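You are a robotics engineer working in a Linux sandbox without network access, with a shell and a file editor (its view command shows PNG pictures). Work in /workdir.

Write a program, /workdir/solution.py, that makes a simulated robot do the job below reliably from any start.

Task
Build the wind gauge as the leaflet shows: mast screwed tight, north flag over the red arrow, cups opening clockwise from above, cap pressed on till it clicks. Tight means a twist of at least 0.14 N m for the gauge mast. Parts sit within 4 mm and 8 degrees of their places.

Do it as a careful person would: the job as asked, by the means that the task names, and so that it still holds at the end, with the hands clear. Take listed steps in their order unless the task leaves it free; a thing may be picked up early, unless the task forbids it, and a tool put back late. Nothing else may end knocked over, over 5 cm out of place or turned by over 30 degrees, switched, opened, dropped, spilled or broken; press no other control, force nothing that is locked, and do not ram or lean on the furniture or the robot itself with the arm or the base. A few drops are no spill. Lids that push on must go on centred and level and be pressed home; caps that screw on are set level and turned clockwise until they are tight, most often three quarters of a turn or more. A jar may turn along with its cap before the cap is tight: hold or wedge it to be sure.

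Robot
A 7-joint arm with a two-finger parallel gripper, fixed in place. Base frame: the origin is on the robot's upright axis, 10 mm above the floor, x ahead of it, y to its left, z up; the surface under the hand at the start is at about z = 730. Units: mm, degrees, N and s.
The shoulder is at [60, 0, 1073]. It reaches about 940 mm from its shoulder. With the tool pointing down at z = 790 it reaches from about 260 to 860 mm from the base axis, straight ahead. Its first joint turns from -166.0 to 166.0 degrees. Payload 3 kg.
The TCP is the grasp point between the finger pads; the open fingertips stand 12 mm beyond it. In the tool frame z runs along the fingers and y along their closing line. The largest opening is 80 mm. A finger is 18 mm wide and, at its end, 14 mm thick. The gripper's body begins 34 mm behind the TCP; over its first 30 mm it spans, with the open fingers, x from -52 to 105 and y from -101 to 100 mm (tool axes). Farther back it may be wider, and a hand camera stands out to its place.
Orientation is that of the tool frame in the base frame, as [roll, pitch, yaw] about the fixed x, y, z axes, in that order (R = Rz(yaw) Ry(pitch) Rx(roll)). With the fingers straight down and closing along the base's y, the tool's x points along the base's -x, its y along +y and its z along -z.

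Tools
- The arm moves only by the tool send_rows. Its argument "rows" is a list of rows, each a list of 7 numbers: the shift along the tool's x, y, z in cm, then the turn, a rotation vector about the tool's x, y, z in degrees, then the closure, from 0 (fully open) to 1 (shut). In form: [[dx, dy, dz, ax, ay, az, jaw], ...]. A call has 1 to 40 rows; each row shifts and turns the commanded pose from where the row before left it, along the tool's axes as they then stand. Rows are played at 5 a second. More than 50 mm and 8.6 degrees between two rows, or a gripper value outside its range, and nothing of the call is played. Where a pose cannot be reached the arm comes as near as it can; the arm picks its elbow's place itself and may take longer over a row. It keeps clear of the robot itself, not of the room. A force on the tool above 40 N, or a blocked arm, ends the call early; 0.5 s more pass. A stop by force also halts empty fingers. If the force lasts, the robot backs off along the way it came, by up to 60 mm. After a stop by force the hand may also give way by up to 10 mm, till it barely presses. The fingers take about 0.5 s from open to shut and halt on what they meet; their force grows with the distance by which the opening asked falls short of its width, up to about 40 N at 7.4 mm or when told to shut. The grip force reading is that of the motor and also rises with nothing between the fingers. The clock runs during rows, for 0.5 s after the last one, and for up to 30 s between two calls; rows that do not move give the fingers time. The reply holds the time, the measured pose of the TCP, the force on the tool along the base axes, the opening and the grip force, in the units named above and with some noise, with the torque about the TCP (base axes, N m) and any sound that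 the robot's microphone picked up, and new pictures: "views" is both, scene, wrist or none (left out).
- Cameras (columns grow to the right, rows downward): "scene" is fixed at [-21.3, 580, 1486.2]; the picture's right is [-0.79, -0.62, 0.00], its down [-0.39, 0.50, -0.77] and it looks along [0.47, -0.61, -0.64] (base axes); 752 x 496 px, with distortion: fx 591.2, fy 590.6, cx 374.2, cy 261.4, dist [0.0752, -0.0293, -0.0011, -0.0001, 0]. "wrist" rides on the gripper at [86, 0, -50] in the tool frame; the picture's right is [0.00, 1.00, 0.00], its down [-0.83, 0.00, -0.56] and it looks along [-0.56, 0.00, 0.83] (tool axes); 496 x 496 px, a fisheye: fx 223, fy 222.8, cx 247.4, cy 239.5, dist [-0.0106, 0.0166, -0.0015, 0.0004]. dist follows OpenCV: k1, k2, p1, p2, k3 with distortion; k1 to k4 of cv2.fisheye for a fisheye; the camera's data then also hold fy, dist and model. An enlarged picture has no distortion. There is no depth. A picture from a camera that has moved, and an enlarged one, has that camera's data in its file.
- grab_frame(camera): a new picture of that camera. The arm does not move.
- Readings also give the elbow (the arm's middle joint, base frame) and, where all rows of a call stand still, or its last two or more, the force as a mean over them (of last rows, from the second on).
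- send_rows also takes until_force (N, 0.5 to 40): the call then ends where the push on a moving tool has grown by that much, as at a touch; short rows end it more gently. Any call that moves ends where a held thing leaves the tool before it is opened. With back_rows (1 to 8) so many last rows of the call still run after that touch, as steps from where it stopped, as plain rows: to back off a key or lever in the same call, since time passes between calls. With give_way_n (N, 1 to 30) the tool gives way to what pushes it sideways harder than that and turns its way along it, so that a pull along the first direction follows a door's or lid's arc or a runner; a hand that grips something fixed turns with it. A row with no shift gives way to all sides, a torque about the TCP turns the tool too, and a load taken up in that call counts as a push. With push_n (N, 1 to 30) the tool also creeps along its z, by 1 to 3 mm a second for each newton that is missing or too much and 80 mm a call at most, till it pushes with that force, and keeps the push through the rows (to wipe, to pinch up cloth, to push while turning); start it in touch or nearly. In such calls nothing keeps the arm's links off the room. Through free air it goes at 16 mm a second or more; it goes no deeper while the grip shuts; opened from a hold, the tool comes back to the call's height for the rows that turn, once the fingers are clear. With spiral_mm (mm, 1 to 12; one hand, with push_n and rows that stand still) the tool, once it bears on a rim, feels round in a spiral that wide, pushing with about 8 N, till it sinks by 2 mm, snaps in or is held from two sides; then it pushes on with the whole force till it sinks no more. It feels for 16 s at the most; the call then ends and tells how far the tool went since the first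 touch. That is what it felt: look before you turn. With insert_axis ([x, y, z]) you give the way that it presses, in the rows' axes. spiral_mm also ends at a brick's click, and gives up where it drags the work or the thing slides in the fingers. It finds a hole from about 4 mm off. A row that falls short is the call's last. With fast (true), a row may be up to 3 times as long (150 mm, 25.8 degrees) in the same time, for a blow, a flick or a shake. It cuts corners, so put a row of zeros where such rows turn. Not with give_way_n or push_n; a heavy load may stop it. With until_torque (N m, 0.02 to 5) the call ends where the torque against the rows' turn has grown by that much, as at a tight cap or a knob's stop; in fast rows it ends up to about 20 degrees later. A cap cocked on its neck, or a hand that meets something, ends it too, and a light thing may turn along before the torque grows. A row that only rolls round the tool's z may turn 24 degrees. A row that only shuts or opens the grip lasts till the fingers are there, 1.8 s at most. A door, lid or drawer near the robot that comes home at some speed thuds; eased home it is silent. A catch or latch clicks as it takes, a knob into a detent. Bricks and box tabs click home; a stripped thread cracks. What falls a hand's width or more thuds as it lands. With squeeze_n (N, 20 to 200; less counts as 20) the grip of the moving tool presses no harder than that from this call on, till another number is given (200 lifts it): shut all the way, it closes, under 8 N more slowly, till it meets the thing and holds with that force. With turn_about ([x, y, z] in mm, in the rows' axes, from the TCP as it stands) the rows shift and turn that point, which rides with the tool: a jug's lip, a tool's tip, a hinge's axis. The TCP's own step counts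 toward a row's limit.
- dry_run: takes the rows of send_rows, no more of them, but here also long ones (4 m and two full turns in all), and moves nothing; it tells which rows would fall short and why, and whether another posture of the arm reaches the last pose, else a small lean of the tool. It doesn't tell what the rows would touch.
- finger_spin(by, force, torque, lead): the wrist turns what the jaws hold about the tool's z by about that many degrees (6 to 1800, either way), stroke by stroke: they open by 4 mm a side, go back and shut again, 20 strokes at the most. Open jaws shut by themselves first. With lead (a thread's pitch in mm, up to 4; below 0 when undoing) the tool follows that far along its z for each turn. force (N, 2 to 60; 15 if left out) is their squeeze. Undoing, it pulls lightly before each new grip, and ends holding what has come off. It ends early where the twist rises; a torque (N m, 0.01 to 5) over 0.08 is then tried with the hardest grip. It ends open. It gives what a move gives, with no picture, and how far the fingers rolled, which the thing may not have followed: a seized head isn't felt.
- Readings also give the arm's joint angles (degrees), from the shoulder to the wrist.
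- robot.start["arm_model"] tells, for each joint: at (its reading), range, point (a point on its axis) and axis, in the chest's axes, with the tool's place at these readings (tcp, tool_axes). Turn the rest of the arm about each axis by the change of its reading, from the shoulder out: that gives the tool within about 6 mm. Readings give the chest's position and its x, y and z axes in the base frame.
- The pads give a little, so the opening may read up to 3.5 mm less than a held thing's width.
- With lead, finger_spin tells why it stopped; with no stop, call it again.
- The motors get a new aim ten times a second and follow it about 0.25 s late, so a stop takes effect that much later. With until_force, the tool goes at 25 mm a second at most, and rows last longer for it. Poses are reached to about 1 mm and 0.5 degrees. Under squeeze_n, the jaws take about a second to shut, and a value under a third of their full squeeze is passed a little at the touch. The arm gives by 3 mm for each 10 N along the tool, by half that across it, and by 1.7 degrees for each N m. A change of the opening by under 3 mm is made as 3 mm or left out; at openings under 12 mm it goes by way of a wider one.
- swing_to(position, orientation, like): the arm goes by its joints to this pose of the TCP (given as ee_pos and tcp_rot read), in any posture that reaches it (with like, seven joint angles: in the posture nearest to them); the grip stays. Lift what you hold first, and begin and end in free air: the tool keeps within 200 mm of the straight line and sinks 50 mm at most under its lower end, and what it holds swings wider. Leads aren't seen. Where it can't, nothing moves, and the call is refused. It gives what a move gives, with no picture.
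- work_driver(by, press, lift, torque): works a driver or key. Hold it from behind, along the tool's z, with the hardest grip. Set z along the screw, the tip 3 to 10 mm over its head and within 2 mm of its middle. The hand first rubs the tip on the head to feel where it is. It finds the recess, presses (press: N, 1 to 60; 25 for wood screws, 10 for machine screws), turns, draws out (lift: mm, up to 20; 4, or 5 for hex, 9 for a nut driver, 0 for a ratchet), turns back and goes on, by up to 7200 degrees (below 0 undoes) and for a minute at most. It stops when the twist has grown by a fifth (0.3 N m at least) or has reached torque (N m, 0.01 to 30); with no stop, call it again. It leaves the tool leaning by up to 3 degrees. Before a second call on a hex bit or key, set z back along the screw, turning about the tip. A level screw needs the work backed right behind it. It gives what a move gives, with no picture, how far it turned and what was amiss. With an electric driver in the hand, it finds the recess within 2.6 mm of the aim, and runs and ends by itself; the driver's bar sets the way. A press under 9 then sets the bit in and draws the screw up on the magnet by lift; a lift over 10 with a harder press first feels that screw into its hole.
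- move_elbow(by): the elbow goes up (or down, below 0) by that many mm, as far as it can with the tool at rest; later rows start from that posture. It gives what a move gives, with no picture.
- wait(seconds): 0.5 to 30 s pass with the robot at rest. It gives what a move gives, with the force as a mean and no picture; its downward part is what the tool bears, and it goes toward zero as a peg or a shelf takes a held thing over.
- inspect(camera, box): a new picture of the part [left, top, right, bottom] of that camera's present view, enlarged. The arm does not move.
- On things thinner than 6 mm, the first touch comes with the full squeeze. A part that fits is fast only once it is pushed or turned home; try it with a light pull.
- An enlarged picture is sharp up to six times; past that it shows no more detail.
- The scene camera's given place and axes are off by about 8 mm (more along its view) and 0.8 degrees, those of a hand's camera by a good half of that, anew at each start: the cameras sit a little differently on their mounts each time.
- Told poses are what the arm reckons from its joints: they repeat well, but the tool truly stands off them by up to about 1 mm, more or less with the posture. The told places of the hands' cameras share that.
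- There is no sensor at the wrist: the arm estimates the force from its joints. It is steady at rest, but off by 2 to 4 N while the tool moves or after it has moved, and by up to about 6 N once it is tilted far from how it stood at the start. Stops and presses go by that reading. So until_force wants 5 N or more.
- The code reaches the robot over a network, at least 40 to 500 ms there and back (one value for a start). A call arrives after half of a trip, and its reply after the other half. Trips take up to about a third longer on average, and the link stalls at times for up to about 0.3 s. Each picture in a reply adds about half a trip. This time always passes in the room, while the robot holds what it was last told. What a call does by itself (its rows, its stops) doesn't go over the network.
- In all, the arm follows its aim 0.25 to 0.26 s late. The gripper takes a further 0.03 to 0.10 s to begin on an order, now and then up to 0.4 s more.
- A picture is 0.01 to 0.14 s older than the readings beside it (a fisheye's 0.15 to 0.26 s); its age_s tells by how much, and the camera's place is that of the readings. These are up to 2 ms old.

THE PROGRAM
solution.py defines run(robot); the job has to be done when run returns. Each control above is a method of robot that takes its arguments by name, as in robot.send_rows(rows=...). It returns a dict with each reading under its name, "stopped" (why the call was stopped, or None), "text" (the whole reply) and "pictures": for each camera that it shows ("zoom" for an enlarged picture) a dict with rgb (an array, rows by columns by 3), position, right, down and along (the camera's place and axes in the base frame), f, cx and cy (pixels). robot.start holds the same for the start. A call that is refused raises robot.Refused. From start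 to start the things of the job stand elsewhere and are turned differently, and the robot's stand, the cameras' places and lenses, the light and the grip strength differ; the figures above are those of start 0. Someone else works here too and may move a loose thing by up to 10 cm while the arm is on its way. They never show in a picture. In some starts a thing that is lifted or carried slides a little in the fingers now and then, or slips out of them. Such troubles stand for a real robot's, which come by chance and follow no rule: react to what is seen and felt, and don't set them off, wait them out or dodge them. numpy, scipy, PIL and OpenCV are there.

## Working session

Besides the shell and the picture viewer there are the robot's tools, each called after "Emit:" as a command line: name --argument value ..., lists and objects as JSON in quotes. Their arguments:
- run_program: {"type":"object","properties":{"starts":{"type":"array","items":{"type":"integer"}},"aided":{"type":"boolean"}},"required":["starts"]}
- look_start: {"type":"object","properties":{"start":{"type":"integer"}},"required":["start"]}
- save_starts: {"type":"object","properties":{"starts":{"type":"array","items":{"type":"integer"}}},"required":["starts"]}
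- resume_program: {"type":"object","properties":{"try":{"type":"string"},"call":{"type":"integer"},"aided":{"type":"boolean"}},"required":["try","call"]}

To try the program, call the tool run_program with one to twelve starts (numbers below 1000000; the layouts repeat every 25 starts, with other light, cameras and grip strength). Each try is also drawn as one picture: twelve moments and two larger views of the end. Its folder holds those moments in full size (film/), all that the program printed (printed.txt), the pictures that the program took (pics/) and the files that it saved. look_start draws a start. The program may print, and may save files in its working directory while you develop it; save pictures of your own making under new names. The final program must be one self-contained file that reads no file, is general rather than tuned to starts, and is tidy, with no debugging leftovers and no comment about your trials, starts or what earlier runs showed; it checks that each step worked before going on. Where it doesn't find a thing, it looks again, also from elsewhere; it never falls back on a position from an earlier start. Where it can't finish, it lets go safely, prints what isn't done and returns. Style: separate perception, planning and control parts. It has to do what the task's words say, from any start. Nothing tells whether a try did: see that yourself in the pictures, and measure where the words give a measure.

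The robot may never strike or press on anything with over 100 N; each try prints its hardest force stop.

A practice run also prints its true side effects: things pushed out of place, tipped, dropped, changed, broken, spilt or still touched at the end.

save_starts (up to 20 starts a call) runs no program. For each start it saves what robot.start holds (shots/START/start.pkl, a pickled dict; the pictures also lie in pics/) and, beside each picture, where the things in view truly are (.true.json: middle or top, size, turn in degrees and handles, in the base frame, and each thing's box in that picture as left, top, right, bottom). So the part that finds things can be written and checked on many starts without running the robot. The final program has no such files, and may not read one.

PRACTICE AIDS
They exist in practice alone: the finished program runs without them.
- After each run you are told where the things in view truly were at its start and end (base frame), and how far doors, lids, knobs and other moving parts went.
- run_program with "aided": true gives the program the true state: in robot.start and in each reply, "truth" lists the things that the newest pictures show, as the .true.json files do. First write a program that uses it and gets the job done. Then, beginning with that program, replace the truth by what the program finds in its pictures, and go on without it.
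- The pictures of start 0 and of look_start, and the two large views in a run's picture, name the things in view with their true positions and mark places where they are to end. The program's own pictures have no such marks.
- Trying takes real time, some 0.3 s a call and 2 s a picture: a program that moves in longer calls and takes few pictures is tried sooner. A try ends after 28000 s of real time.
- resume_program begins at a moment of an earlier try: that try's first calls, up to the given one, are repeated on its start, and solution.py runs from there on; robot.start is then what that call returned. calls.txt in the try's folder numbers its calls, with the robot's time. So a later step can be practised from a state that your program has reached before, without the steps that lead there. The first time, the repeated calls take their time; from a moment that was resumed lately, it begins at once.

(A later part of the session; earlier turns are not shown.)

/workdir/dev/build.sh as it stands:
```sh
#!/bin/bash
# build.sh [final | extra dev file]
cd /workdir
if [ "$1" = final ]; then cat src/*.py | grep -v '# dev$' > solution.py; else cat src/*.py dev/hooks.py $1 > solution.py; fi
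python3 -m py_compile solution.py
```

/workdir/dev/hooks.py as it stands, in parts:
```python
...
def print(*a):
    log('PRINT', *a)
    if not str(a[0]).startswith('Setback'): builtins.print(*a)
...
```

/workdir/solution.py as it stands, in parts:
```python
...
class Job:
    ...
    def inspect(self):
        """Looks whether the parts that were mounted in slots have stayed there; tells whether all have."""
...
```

View /tmp/m3.png

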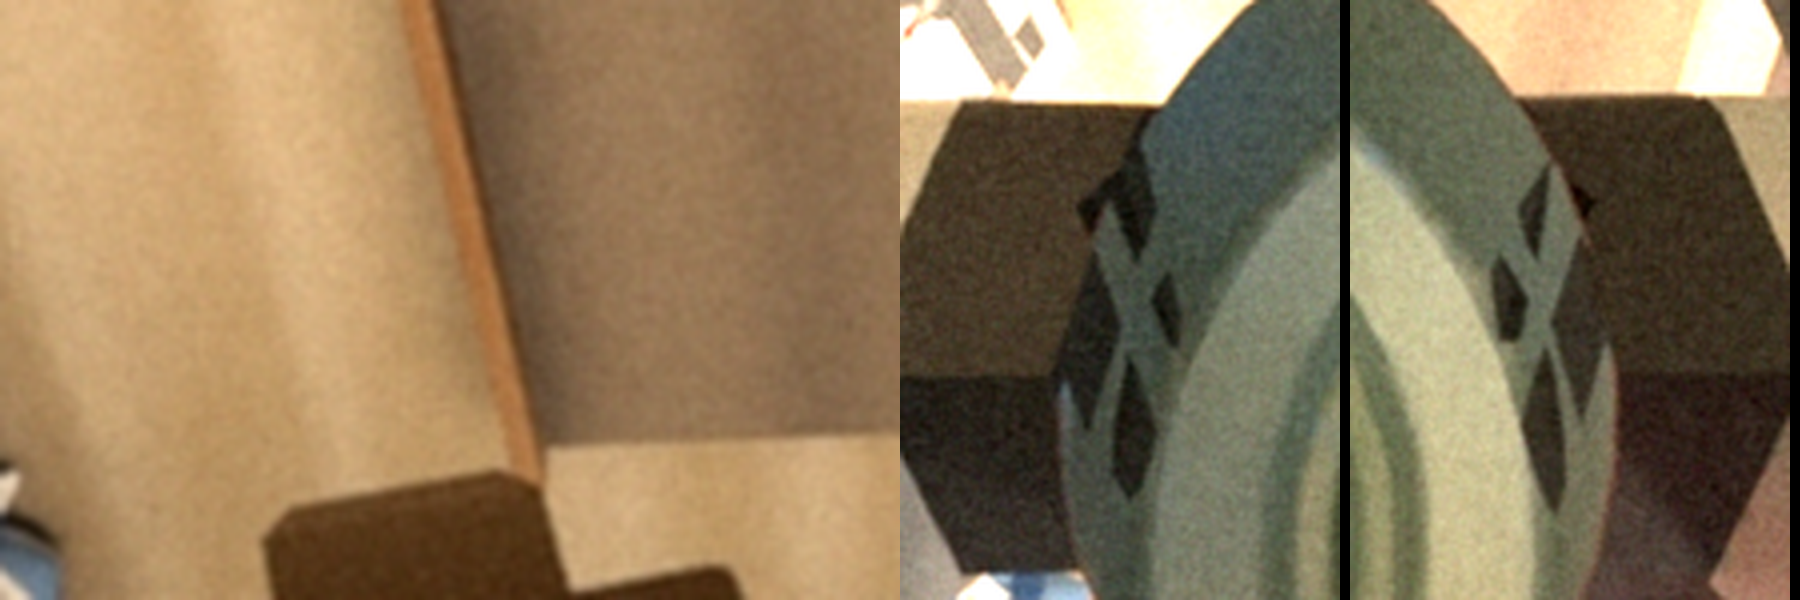

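```bash
cd /workdir; cp solution.py old/solution_036.py; cp -r src old/src_036; grep -n -A5 "^def way_out" src/*; cat > dev/release_test.py <<'E'
import numpy as np
from scipy.spatial.transform import Rotation
STEPS = [("open", 66), ("out", 25), ("out", 30)]

def run(robot):
    r = robot.start
    jaw = 1.0
    def say(tag, r):
        print(tag, r["ee_pos"], r["force"], r["torque"], r["opening"], r["gripper_force"], r.get("stopped"),
              [l for l in r.get("text", "").splitlines() if l.startswith("heard")])
    say("start", r)
    for what, amount in STEPS:
        R = Rotation.from_euler("xyz", r["tcp_rot"], degrees=True).as_matrix()
        if what == "open":
            jaw = 1 - amount / 80
            r = robot.send_rows(rows=[[0] * 6 + [jaw]], squeeze_n=200)
        else:
            way = np.array([0, 0, 1.0]) if what == "out" else R[:, "xyz".index(what)]
            n = int(abs(amount) / 5) + 1
            r = robot.send_rows(rows=[[*map(float, R.T @ way * amount / n / 10), 0, 0, 0, jaw]] * n, until_force=12)
        say(f"{what} {amount}", r)
        r = robot.wait(seconds=0.5)
        say("  rest", r)
        robot.inspect(camera="wrist", box=[120, 120, 380, 380])
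E
cp dev/release_test.py solution.py
```

```text
src/44_planner.py:32:def way_out(tool):
src/44_planner.py-33-    """The most upward direction along the pads' faces."""
src/44_planner.py-34-    closing = tool[:3, 1]
src/44_planner.py-35-    return unit(UP - closing[2] * closing)
src/44_planner.py-36-
src/44_planner.py-37-
```

Emit:
resume_program --try "036_start161" --call 913

```text
start 161: the program ran to its end; ended at 2092 s after 9 calls; force stops 0; side effects: gauge cup0 is still touched; picture: runs/037_start161/film.png
truly, at the start (base frame, mm): compass cross middle [189.0, 634.0, 766.0], turned 140.0 degrees; north flag middle [660.0, -17.0, 764.0], turned 153.0 degrees; east flag middle [537.0, 515.0, 776.0], turned 136.0 degrees; south flag middle [677.0, 72.0, 764.0], turned 19.0 degrees; west flag middle [607.0, 111.0, 764.0], turned 24.0 degrees; brass bearing middle [333.0, 296.0, 764.0], turned 60.0 degrees; vane boom middle [112.0, 476.0, 768.0], turned 132.0 degrees; spacer sleeve middle [387.0, 349.0, 788.0], turned 146.0 degrees; three-armed rotor middle [334.0, 484.0, 768.0], turned 150.0 degrees; vane tail middle [547.0, 120.0, 790.0], turned -44.0 degrees; vane pointer middle [627.0, 42.0, 787.0], turned -44.0 degrees; wind cup middle [649.0, 302.0, 800.0], turned -44.0 degrees; wind cup middle [512.0, 69.0, 770.0], turned 9.0 degrees; wind cup middle [778.0, 100.0, 770.0], turned -55.0 degrees; gauge mast middle [448.0, 209.0, 841.0], turned -44.0 degrees; mast cap middle [383.0, 275.0, 769.0], turned 69.0 degrees
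truly, at the end (base frame, mm): compass cross middle [479.0, 389.0, 816.0], turned 44.0 degrees; north flag middle [530.0, 335.0, 836.0], turned -46.0 degrees; east flag middle [424.0, 338.0, 836.0], turned -136.0 degrees; south flag middle [427.0, 443.0, 836.0], turned 134.0 degrees; west flag middle [533.0, 441.0, 836.0], turned 43.0 degrees; brass bearing middle [479.0, 389.0, 876.0], turned -24.0 degrees; vane boom middle [479.0, 389.0, 890.0], turned 134.0 degrees; spacer sleeve middle [479.0, 389.0, 928.0], turned -173.0 degrees; three-armed rotor middle [463.0, 394.0, 966.0], turned 75.0 degrees; vane tail middle [540.0, 326.0, 912.0], turned -46.0 degrees; vane pointer middle [423.0, 447.0, 909.0], turned 134.0 degrees; wind cup middle [531.0, 442.0, 1047.0], turned 45.0 degrees; wind cup middle [510.0, 66.0, 770.0], turned 10.0 degrees; wind cup middle [778.0, 101.0, 770.0], turned -55.0 degrees; gauge mast middle [479.0, 389.0, 905.0], turned 158.0 degrees; mast cap middle [383.0, 276.0, 769.0], turned 69.0 degrees
start [531.3, 436.3, 1007.3] [-0.5, 0.0, 0.8] [0.11, -0.12, 0.16] 56.5 35.5 None []
open 66 [531.1, 436.0, 1006.4] [-0.6, -0.8, -1.2] [0.11, -0.11, 0.09] 66.5 0.0 None []
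  rest [531.1, 436.0, 1006.5] [-0.6, -0.7, -1.3] [0.12, -0.13, 0.08] 66.5 0.1 None []
out 25 [530.6, 436.8, 1031.1] [-1.2, -0.6, -1.4] [0.23, -0.24, 0.0] 66.5 0.1 None []
  rest [530.6, 436.8, 1031.1] [-1.2, -0.6, -1.4] [0.25, -0.23, 0.0] 66.5 0.0 None []
out 30 [530.9, 436.4, 1061.3] [-0.7, -0.4, 0.0] [0.07, -0.13, 0.1] 66.5 0.1 None []
  rest [530.9, 436.4, 1061.1] [-0.7, -0.4, 0.1] [0.07, -0.12, 0.09] 66.5 0.0 None []
```

```bash
cd /workdir; sed -i 's/^STEPS = .*/STEPS = [("open", 66), ("open", 72), ("open", 79), ("out", 25), ("out", 30)]/' dev/release_test.py && cp dev/release_test.py solution.py; sed -n 1,110p src/44_planner.py
```

```text
# =============================================================================
# Planning: ways for the hand
# =============================================================================

MARGIN, ARM_MARGIN = 0.8, 12.0
FREE_AIR = 20.0
PAD_MIDDLE, FINGERTIP = 3.0, 12.0
HEADROOM = 12.0


@dataclass
class Load:
    """The jaws' opening, and the shape that they hold with its pose in the tool frame."""
    opening: float
    shape: Shape = None
    held: np.ndarray = None

    def clearance(self, obstacles, tool, enough):
        least = obstacles.clearance(hand_shape(round(self.opening)), tool, enough)
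        return least if self.shape is None else obstacles.clearance(self.shape, tool @ self.held, least)


@dataclass
class Approach:
    """Tool poses joined by straight lines, from free air to the work, and the posture at the first."""
    poses: list
    posture: np.ndarray


def way_out(tool):
    """The most upward direction along the pads' faces."""
    closing = tool[:3, 1]
    return unit(UP - closing[2] * closing)


class Router:
    """Finds ways from free air to the work, and swings through free air."""

    def __init__(self, kinematics, world):
        self.kinematics, self.world = kinematics, world
        self.refused = []

    def arm_room(self, obstacles, posture, enough):
        """By how much the forearm and the wrist exceed their margin, up to enough."""
        (points,), (axes,), _ = self.kinematics.chain(posture)
        forearm = pose(points[5], np.c_[np.cross(axes[5], axes[4]), axes[5], axes[4]])
        wrist = pose(points[5], np.c_[np.cross(axes[6], axes[5]), -axes[5], axes[6]])
        least = obstacles.clearance(FOREARM, forearm, enough + ARM_MARGIN)
        return obstacles.clearance(WRIST, wrist, least) - ARM_MARGIN

    def room(self, obstacles, postures, load):
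        """The clearance of the arm, the hand and its load in each posture, up to FREE_AIR."""
        return (self.arm_room(obstacles, posture, load.clearance(obstacles, tool, FREE_AIR))
                for posture, tool in zip(np.atleast_2d(postures), self.kinematics.chain(postures)[2]))

    def is_free(self, obstacles, posture, load):
        return next(self.room(obstacles, posture, load)) > FREE_AIR - 0.01

    def follow(self, posture, tool):
        """The posture after a short straight move to this pose, or None where the arm can't follow."""
        (after,), (reached,) = self.kinematics.solve(tool, posture)
        return after if reached and np.abs(after - posture).max() < 30 else None

    def gate(self, tool, posture, load):
        """The nearest pose in free air that a straight move reaches, with its posture; or None."""
        near, wide = self.world.obstacles(), self.world.obstacles(cluttered=True)
        inward = unit((self.kinematics.shoulder - tool[:3, 3]) * (1, 1, 0))
        outward = unit((tool[:3, 3] - self.world.tray[:3, 3]) * (1, 1, 0))
        least, least_for_arm = load.clearance(near, tool, 4.0) - 0.6, self.arm_room(near, posture, 0.0) - 2
        ways = [(way, posture) for way in unit([UP, UP - tool[:3, 2], -tool[:3, 2], 2 * UP + inward, UP + outward])]
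        for length in np.arange(0, 330, 8.0):
            open_ways = []
            for way, posture in ways:
                T = shift(*way * length) @ tool
                posture = self.follow(posture, T) if load.clearance(near, T, 4.0) >= least else None
                if posture is not None and self.arm_room(near, posture, 0.0) >= least_for_arm:
                    if self.is_free(wide, posture, load):
                        return T, posture
                    open_ways.append((way, posture))
            ways = open_ways
        return None

    def approach(self, tool, posture, lift, load):
        """The way to a tool pose that ends with a move against the vector lift, or None."""
        hover = shift(*lift) @ tool
        obstacles = self.world.obstacles()
        for share in np.linspace(0, 1, 4):
            posture = self.follow(posture, shift(*lift * share) @ tool)
            if posture is None or self.arm_room(obstacles, posture, 0.0) < -2:
                return None
        gate = self.gate(hover, posture, load)
        return gate and Approach([gate[0], hover, tool], gate[1])

    def raised(self, posture):
        """Postures with the tool higher up and nearer to the robot."""
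        tool = self.kinematics.tool_at(posture)
        inward = (self.kinematics.shoulder - tool[:3, 3]) * (1, 1, 0)
        pull = unit(inward) * np.clip(np.linalg.norm(inward) - 480, -60, 150)
        targets = [shift(*UP * rise + share * pull) @ tool for rise in (50, 120, 200, 280) for share in (0, 1)]
        postures, reached = self.kinematics.solve(np.array(targets), [posture] * len(targets))
        return list(postures[reached])

    def swings(self, start, end, load):
        """The postures through which the arm best swings from start to end, or None. A load is kept over the tray."""
        obstacles = self.world.obstacles(cluttered=True)
        least = min(14.0, *(room - 1 for room in self.room(obstacles, [start, end], load)))
        nodes = [start, end] + self.raised(start) + self.raised(end) + self.raised((start + end) / 2)
```

Emit:
resume_program --try "036_start161" --call 913

```text
start 161: the program ran to its end; ended at 2100 s after 15 calls; force stops 0; side effects: none; picture: runs/038_start161/film.png
truly, at the start (base frame, mm): compass cross middle [189.0, 634.0, 766.0], turned 140.0 degrees; north flag middle [660.0, -17.0, 764.0], turned 153.0 degrees; east flag middle [537.0, 515.0, 776.0], turned 136.0 degrees; south flag middle [677.0, 72.0, 764.0], turned 19.0 degrees; west flag middle [607.0, 111.0, 764.0], turned 24.0 degrees; brass bearing middle [333.0, 296.0, 764.0], turned 60.0 degrees; vane boom middle [112.0, 476.0, 768.0], turned 132.0 degrees; spacer sleeve middle [387.0, 349.0, 788.0], turned 146.0 degrees; three-armed rotor middle [334.0, 484.0, 768.0], turned 150.0 degrees; vane tail middle [547.0, 120.0, 790.0], turned -44.0 degrees; vane pointer middle [627.0, 42.0, 787.0], turned -44.0 degrees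; wind cup middle [649.0, 302.0, 800.0], turned -44.0 degrees; wind cup middle [512.0, 69.0, 770.0], turned 9.0 degrees; wind cup middle [778.0, 100.0, 770.0], turned -55.0 degrees; gauge mast middle [448.0, 209.0, 841.0], turned -44.0 degrees; mast cap middle [383.0, 275.0, 769.0], turned 69.0 degrees
truly, at the end (base frame, mm): compass cross middle [479.0, 389.0, 816.0], turned 44.0 degrees; north flag middle [531.0, 335.0, 836.0], turned -47.0 degrees; east flag middle [425.0, 338.0, 836.0], turned -136.0 degrees; south flag middle [427.0, 444.0, 836.0], turned 134.0 degrees; west flag middle [533.0, 441.0, 836.0], turned 44.0 degrees; brass bearing middle [479.0, 389.0, 876.0], turned -24.0 degrees; vane boom middle [479.0, 389.0, 890.0], turned 134.0 degrees; spacer sleeve middle [479.0, 389.0, 928.0], turned -176.0 degrees; three-armed rotor middle [462.0, 393.0, 966.0], turned 76.0 degrees; vane tail middle [539.0, 325.0, 912.0], turned -46.0 degrees; vane pointer middle [423.0, 447.0, 909.0], turned 134.0 degrees; wind cup middle [418.0, 558.0, 770.0], turned 45.0 degrees; wind cup middle [510.0, 66.0, 770.0], turned 10.0 degrees; wind cup middle [778.0, 101.0, 770.0], turned -55.0 degrees; gauge mast middle [479.0, 389.0, 905.0], turned 158.0 degrees; mast cap middle [383.0, 276.0, 769.0], turned 69.0 degrees
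start [531.3, 436.3, 1007.3] [-0.5, 0.0, 0.8] [0.11, -0.12, 0.16] 56.5 35.5 None []
open 66 [531.1, 436.0, 1006.4] [-0.6, -0.8, -1.2] [0.11, -0.11, 0.09] 66.5 0.0 None []
  rest [531.1, 436.0, 1006.5] [-0.6, -0.7, -1.3] [0.12, -0.13, 0.08] 66.5 0.1 None []
open 72 [530.1, 435.2, 1005.4] [-3.5, -3.6, -1.8] [0.14, -0.08, 0.03] 71.8 0.1 None []
  rest [530.2, 435.4, 1005.4] [-2.8, -2.8, -1.9] [0.17, -0.08, -0.01] 72.0 0.1 None []
open 79 [530.0, 435.6, 1005.4] [-4.0, -3.6, -1.2] [0.1, -0.17, 0.06] 78.5 0.0 None []
  rest [530.0, 435.6, 1005.4] [-4.1, -3.7, -1.4] [0.13, -0.16, 0.03] 78.5 0.1 None []
out 25 [531.1, 436.0, 1031.2] [0.2, -1.5, -0.5] [0.32, 0.02, -0.11] 79.0 0.0 None ['heard: thud']
  rest [531.1, 436.0, 1031.2] [0.3, -1.5, -0.4] [0.32, 0.04, -0.08] 79.0 0.1 None []
out 30 [531.1, 436.5, 1061.3] [0.4, -0.8, -0.9] [0.24, -0.03, -0.05] 79.0 0.0 None []
  rest [531.1, 436.6, 1061.3] [0.4, -0.8, -0.9] [0.25, -0.03, -0.04] 79.0 0.1 None []
```

```bash
cd /workdir && dev/build.sh final && cmp solution.py old/solution_036.py && cmp solution.py runs/036_start161/solution.py && echo same
```

```text
same
```

Emit:
run_program --starts '[151,154,159,162,164]'

```text
start 151: the program ran to its end; ended at 2835 s after 1391 calls; force stops 0; side effects: none; picture: runs/039_start151/film.png
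truly, at the start (base frame, mm): compass cross middle [212.0, 746.0, 748.0], turned -106.0 degrees; north flag middle [677.0, 130.0, 746.0], turned 19.0 degrees; east flag middle [418.0, 373.0, 746.0], turned -155.0 degrees; south flag middle [584.0, 35.0, 746.0], turned -127.0 degrees; west flag middle [625.0, 170.0, 746.0], turned -71.0 degrees; brass bearing middle [339.0, 375.0, 746.0], turned -106.0 degrees; vane boom middle [167.0, 581.0, 750.0], turned -48.0 degrees; spacer sleeve middle [313.0, 426.0, 770.0], turned 19.0 degrees; three-armed rotor middle [393.0, 602.0, 750.0], turned -48.0 degrees; vane tail middle [530.0, 177.0, 772.0], turned -48.0 degrees; vane pointer middle [605.0, 94.0, 769.0], turned -48.0 degrees; wind cup middle [652.0, 382.0, 752.0], turned 48.0 degrees; wind cup middle [702.0, 208.0, 752.0], turned -67.0 degrees; wind cup middle [808.0, 205.0, 752.0], turned -4.0 degrees; gauge mast middle [437.0, 272.0, 823.0], turned -48.0 degrees; mast cap middle [399.0, 260.0, 751.0], turned -119.0 degrees
truly, at the end (base frame, mm): compass cross middle [481.0, 449.0, 798.0], turned -50.0 degrees; north flag middle [529.0, 392.0, 818.0], turned 130.0 degrees; east flag middle [424.0, 401.0, 818.0], turned 40.0 degrees; south flag middle [432.0, 507.0, 818.0], turned -50.0 degrees; west flag middle [538.0, 497.0, 818.0], turned 40.0 degrees; brass bearing middle [481.0, 448.0, 858.0], turned -44.0 degrees; vane boom middle [480.0, 449.0, 872.0], turned -49.0 degrees; spacer sleeve middle [480.0, 448.0, 910.0], turned -47.0 degrees; three-armed rotor middle [486.0, 432.0, 948.0], turned -163.0 degrees; vane tail middle [538.0, 383.0, 894.0], turned -49.0 degrees; vane pointer middle [428.0, 509.0, 891.0], turned 131.0 degrees; wind cup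 middle [412.0, 461.0, 980.0], turned 166.0 degrees; wind cup middle [526.0, 502.0, 980.0], turned 47.0 degrees; wind cup middle [503.0, 382.0, 980.0], turned -73.0 degrees; gauge mast middle [481.0, 449.0, 887.0], turned -72.0 degrees; mast cap middle [481.0, 449.0, 969.0], turned -113.0 degrees
Setback: the fingers met something above the north flag.
The wind gauge is built.

start 154: the program ran to its end; ended at 2470 s after 1342 calls; force stops 0; side effects: none; picture: runs/039_start154/film.png
truly, at the start (base frame, mm): compass cross middle [642.0, 480.0, 764.0], turned -146.0 degrees; north flag middle [621.0, -353.0, 762.0], turned -169.0 degrees; east flag middle [720.0, 23.0, 762.0], turned -7.0 degrees; south flag middle [431.0, -253.0, 762.0], turned 163.0 degrees; west flag middle [509.0, -220.0, 762.0], turned 107.0 degrees; brass bearing middle [457.0, 81.0, 762.0], turned 4.0 degrees; vane boom middle [477.0, 348.0, 766.0], turned -90.0 degrees; spacer sleeve middle [530.0, 20.0, 786.0], turned 179.0 degrees; three-armed rotor middle [659.0, 213.0, 766.0], turned -90.0 degrees; vane tail middle [478.0, -195.0, 789.0], turned -90.0 degrees; vane pointer middle [479.0, -307.0, 785.0], turned -90.0 degrees; wind cup middle [628.0, -155.0, 768.0], turned -94.0 degrees; wind cup middle [707.0, -214.0, 768.0], turned -145.0 degrees; wind cup middle [504.0, -385.0, 768.0], turned 149.0 degrees; gauge mast middle [473.0, -62.0, 839.0], turned -90.0 degrees; mast cap middle [434.0, 35.0, 767.0], turned 141.0 degrees
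truly, at the end (base frame, mm): compass cross middle [623.0, 38.0, 814.0], turned -91.0 degrees; north flag middle [623.0, -37.0, 834.0], turned -91.0 degrees; east flag middle [548.0, 39.0, 834.0], turned -1.0 degrees; south flag middle [624.0, 113.0, 834.0], turned -91.0 degrees; west flag middle [698.0, 38.0, 834.0], turned 0.0 degrees; brass bearing middle [623.0, 39.0, 874.0], turned 21.0 degrees; vane boom middle [623.0, 39.0, 888.0], turned -90.0 degrees; spacer sleeve middle [623.0, 39.0, 926.0], turned -60.0 degrees; three-armed rotor middle [640.0, 39.0, 964.0], turned -89.0 degrees; vane tail middle [624.0, -49.0, 910.0], turned -90.0 degrees; vane pointer middle [623.0, 119.0, 907.0], turned 90.0 degrees; wind cup middle [591.0, -24.0, 996.0], turned -119.0 degrees; wind cup middle [585.0, 98.0, 996.0], turned 121.0 degrees; wind cup middle [693.0, 42.0, 996.0], turned 1.0 degrees; gauge mast middle [623.0, 39.0, 903.0], turned 61.0 degrees; mast cap middle [623.0, 39.0, 985.0], turned 136.0 degrees
Setback: the east flag can't be brought to its place in this grip.
The wind gauge is built.

start 159: the program ran to its end; ended at 2611 s after 1562 calls; force stops 0; side effects: none; picture: runs/039_start159/film.png
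truly, at the start (base frame, mm): compass cross middle [596.0, 378.0, 747.0], turned -147.0 degrees; north flag middle [720.0, -279.0, 746.0], turned 3.0 degrees; east flag middle [626.0, -156.0, 746.0], turned 133.0 degrees; south flag middle [766.0, -313.0, 746.0], turned -167.0 degrees; west flag middle [587.0, -482.0, 745.0], turned 30.0 degrees; brass bearing middle [440.0, -5.0, 745.0], turned 6.0 degrees; vane boom middle [413.0, 301.0, 749.0], turned 59.0 degrees; spacer sleeve middle [536.0, 91.0, 769.0], turned 164.0 degrees; three-armed rotor middle [657.0, 152.0, 749.0], turned -179.0 degrees; vane tail middle [521.0, -294.0, 772.0], turned -84.0 degrees; vane pointer middle [533.0, -405.0, 769.0], turned -84.0 degrees; wind cup middle [645.0, -250.0, 751.0], turned 63.0 degrees; wind cup middle [638.0, -509.0, 747.0], turned 81.0 degrees; wind cup middle [477.0, -432.0, 751.0], turned -104.0 degrees; gauge mast middle [502.0, -162.0, 822.0], turned -84.0 degrees; mast cap middle [465.0, -77.0, 750.0], turned -80.0 degrees
truly, at the end (base frame, mm): compass cross middle [642.0, -46.0, 797.0], turned -85.0 degrees; north flag middle [649.0, -121.0, 818.0], turned -84.0 degrees; east flag middle [568.0, -53.0, 818.0], turned -174.0 degrees; south flag middle [635.0, 29.0, 818.0], turned -85.0 degrees; west flag middle [717.0, -39.0, 818.0], turned 5.0 degrees; vane boom middle [642.0, -45.0, 871.0], turned -84.0 degrees; spacer sleeve middle [642.0, -45.0, 909.0], turned -136.0 degrees; three-armed rotor middle [637.0, -62.0, 947.0], turned 163.0 degrees; vane tail middle [652.0, -133.0, 894.0], turned -84.0 degrees; vane pointer middle [633.0, 34.0, 891.0], turned 96.0 degrees; wind cup middle [624.0, -114.0, 980.0], turned -107.0 degrees; wind cup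 middle [594.0, 5.0, 979.0], turned 134.0 degrees; wind cup middle [710.0, -29.0, 979.0], turned 12.0 degrees; gauge mast middle [642.0, -46.0, 886.0], turned -55.0 degrees; mast cap middle [642.0, -46.0, 969.0], turned -66.0 degrees; wind gauge base middle [642.0, -46.0, 777.0], turned -84.0 degrees
Setback: a swing was stopped.
The wind gauge is built.

start 162: the program ran to its end; ended at 2812 s after 1361 calls; force stops 1, the hardest at 40 N; side effects: none; picture: runs/039_start162/film.png
truly, at the start (base frame, mm): compass cross middle [245.0, 758.0, 752.0], turned 94.0 degrees; north flag middle [766.0, 191.0, 750.0], turned 49.0 degrees; east flag middle [581.0, 385.0, 750.0], turned 116.0 degrees; south flag middle [713.0, 341.0, 750.0], turned -110.0 degrees; west flag middle [604.0, 174.0, 750.0], turned -90.0 degrees; brass bearing middle [360.0, 437.0, 750.0], turned 17.0 degrees; vane boom middle [110.0, 630.0, 754.0], turned 144.0 degrees; spacer sleeve middle [437.0, 398.0, 774.0], turned 127.0 degrees; three-armed rotor middle [412.0, 641.0, 754.0], turned -41.0 degrees; vane tail middle [603.0, 237.0, 776.0], turned -41.0 degrees; vane pointer middle [688.0, 164.0, 773.0], turned -41.0 degrees; wind cup middle [547.0, 221.0, 756.0], turned -46.0 degrees; wind cup middle [675.0, 245.0, 756.0], turned 154.0 degrees; wind cup middle [754.0, 107.0, 756.0], turned -62.0 degrees; gauge mast middle [499.0, 320.0, 827.0], turned -41.0 degrees; mast cap middle [401.0, 362.0, 755.0], turned -145.0 degrees
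truly, at the end (base frame, mm): compass cross middle [522.0, 500.0, 802.0], turned -132.0 degrees; north flag middle [578.0, 450.0, 822.0], turned -42.0 degrees; east flag middle [472.0, 444.0, 822.0], turned 48.0 degrees; south flag middle [466.0, 550.0, 822.0], turned 138.0 degrees; west flag middle [572.0, 556.0, 822.0], turned 48.0 degrees; brass bearing middle [522.0, 500.0, 862.0], turned -102.0 degrees; vane boom middle [522.0, 500.0, 876.0], turned 139.0 degrees; spacer sleeve middle [522.0, 500.0, 914.0], turned 108.0 degrees; three-armed rotor middle [528.0, 484.0, 952.0], turned -159.0 degrees; vane tail middle [589.0, 442.0, 898.0], turned -41.0 degrees; vane pointer middle [461.0, 552.0, 895.0], turned 139.0 degrees; wind cup middle [565.0, 556.0, 984.0], turned 51.0 degrees; wind cup middle [453.0, 510.0, 984.0], turned 171.0 degrees; wind cup middle [548.0, 435.0, 984.0], turned -68.0 degrees; gauge mast middle [522.0, 500.0, 891.0], turned -141.0 degrees; mast cap middle [522.0, 500.0, 973.0], turned -146.0 degrees
Setback: the wind cup is no longer where it lay.
The wind gauge is built.

start 164: the program ran to its end; ended at 3222 s after 1590 calls; force stops 0; side effects: none; picture: runs/039_start164/film.png
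truly, at the start (base frame, mm): compass cross middle [184.0, 661.0, 749.0], turned 29.0 degrees; north flag middle [834.0, 104.0, 747.0], turned 101.0 degrees; east flag middle [721.0, 451.0, 739.0], turned -42.0 degrees; south flag middle [728.0, 281.0, 748.0], turned -152.0 degrees; west flag middle [799.0, 256.0, 748.0], turned 35.0 degrees; brass bearing middle [458.0, 199.0, 747.0], turned -87.0 degrees; vane boom middle [148.0, 463.0, 751.0], turned -61.0 degrees; spacer sleeve middle [479.0, 309.0, 771.0], turned 129.0 degrees; three-armed rotor middle [396.0, 549.0, 751.0], turned -38.0 degrees; vane tail middle [603.0, 153.0, 774.0], turned -38.0 degrees; vane pointer middle [690.0, 83.0, 771.0], turned -38.0 degrees; wind cup middle [694.0, 355.0, 753.0], turned -108.0 degrees; wind cup middle [811.0, 283.0, 757.0], turned 61.0 degrees; wind cup middle [911.0, 261.0, 760.0], turned 1.0 degrees; gauge mast middle [495.0, 232.0, 825.0], turned -38.0 degrees; mast cap middle [310.0, 338.0, 752.0], turned -86.0 degrees
truly, at the end (base frame, mm): compass cross middle [512.0, 417.0, 799.0], turned 50.0 degrees; north flag middle [570.0, 368.0, 820.0], turned -40.0 degrees; east flag middle [464.0, 359.0, 820.0], turned 50.0 degrees; south flag middle [455.0, 465.0, 820.0], turned -40.0 degrees; west flag middle [561.0, 474.0, 820.0], turned -130.0 degrees; brass bearing middle [513.0, 417.0, 859.0], turned -30.0 degrees; vane boom middle [513.0, 417.0, 873.0], turned 141.0 degrees; spacer sleeve middle [513.0, 416.0, 911.0], turned -102.0 degrees; three-armed rotor middle [521.0, 402.0, 951.0], turned -150.0 degrees; vane tail middle [581.0, 362.0, 896.0], turned -39.0 degrees; vane pointer middle [450.0, 467.0, 893.0], turned 141.0 degrees; wind cup middle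 [442.0, 417.0, 980.0], turned 177.0 degrees; wind cup middle [544.0, 481.0, 980.0], turned 60.0 degrees; wind cup middle [950.0, 261.0, 744.0], turned 25.0 degrees; gauge mast middle [513.0, 417.0, 889.0], turned 179.0 degrees; mast cap middle [314.0, 340.0, 752.0], turned -86.0 degrees
Setback: the brass bearing has not come up with the hand.
Setback: the hand met something on its way out.
Setback: a swing was stopped.
Setback: the jaws missed the wind cup.
Setback: the hand has no way to take the wind cup.
Setback: the hand has no way to take the wind cup.
Setback: the hand has no way to take the wind cup.
Setback: the hand has no way to take the wind cup.
Setback: the hand has no way to take the wind cup.
Setback: the hand has no way to take the wind cup.
Setback: the hand has no way to take the wind cup.
Setback: the hand has no way to take the wind cup.
Setback: the hand has no way to take the wind cup.
Setback: the hand has no way to take the wind cup.
Setback: the hand has no way to take the wind cup.
Setback: the hand has no way to take the wind cup.
Setback: the hand has no way to take the wind cup.
Setback: the hand has no way to take the wind cup.
Setback: the hand has no way to take the wind cup.
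Not done: wind cup, mast cap.
```

View /workdir/runs/039_start164/film.png

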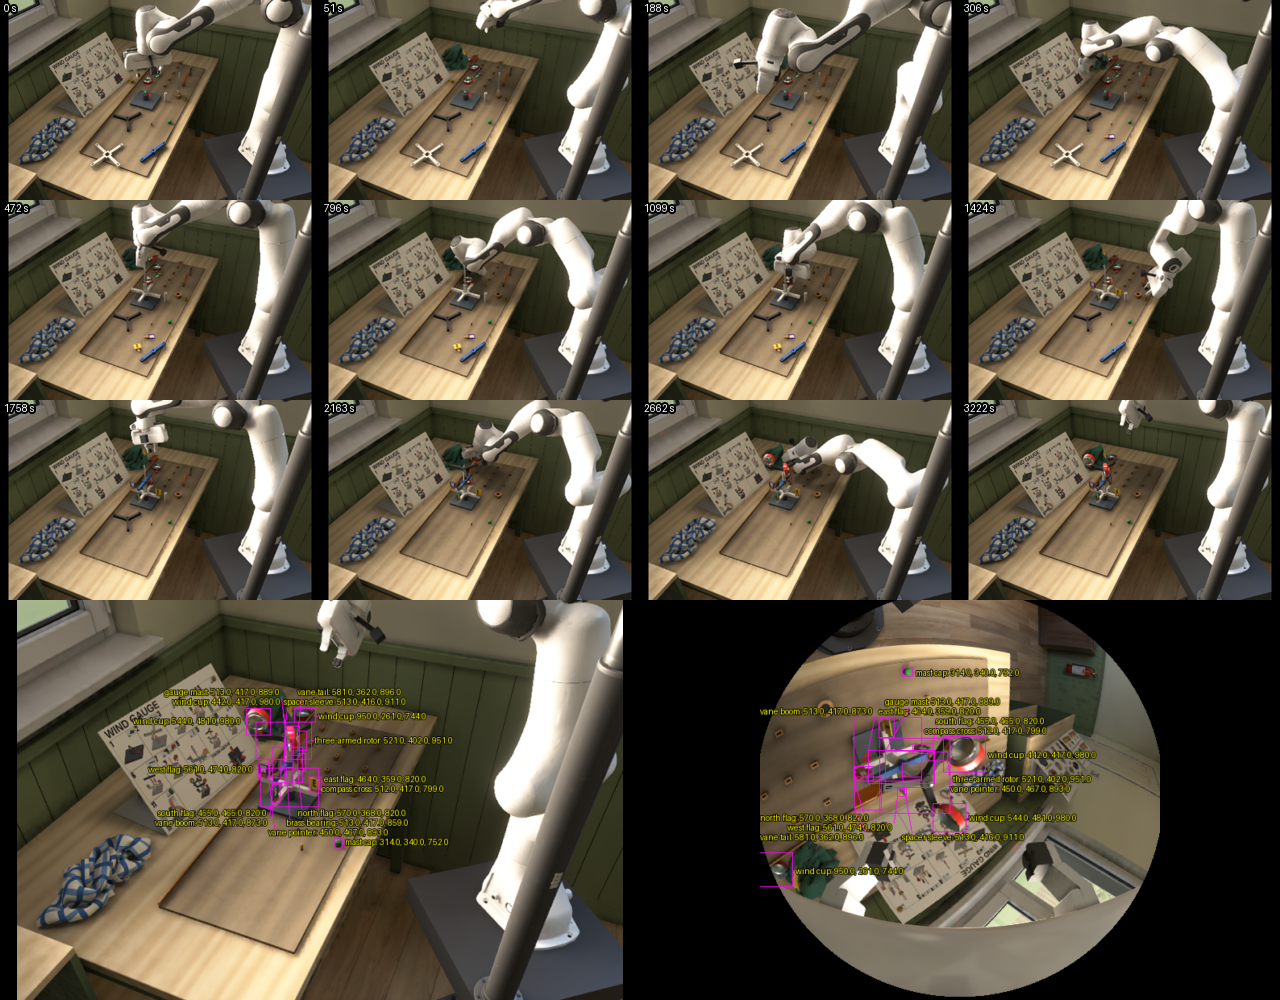

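```bash
cd /workdir; cmp solution.py runs/039_start164/solution.py && echo "same as tried"; grep -n -E "# dev|open\(|pickle|imwrite" solution.py | head; python3 -c "import ast;ast.parse(open('solution.py').read());print('parses')"
```

```text
same as tried
parses
```

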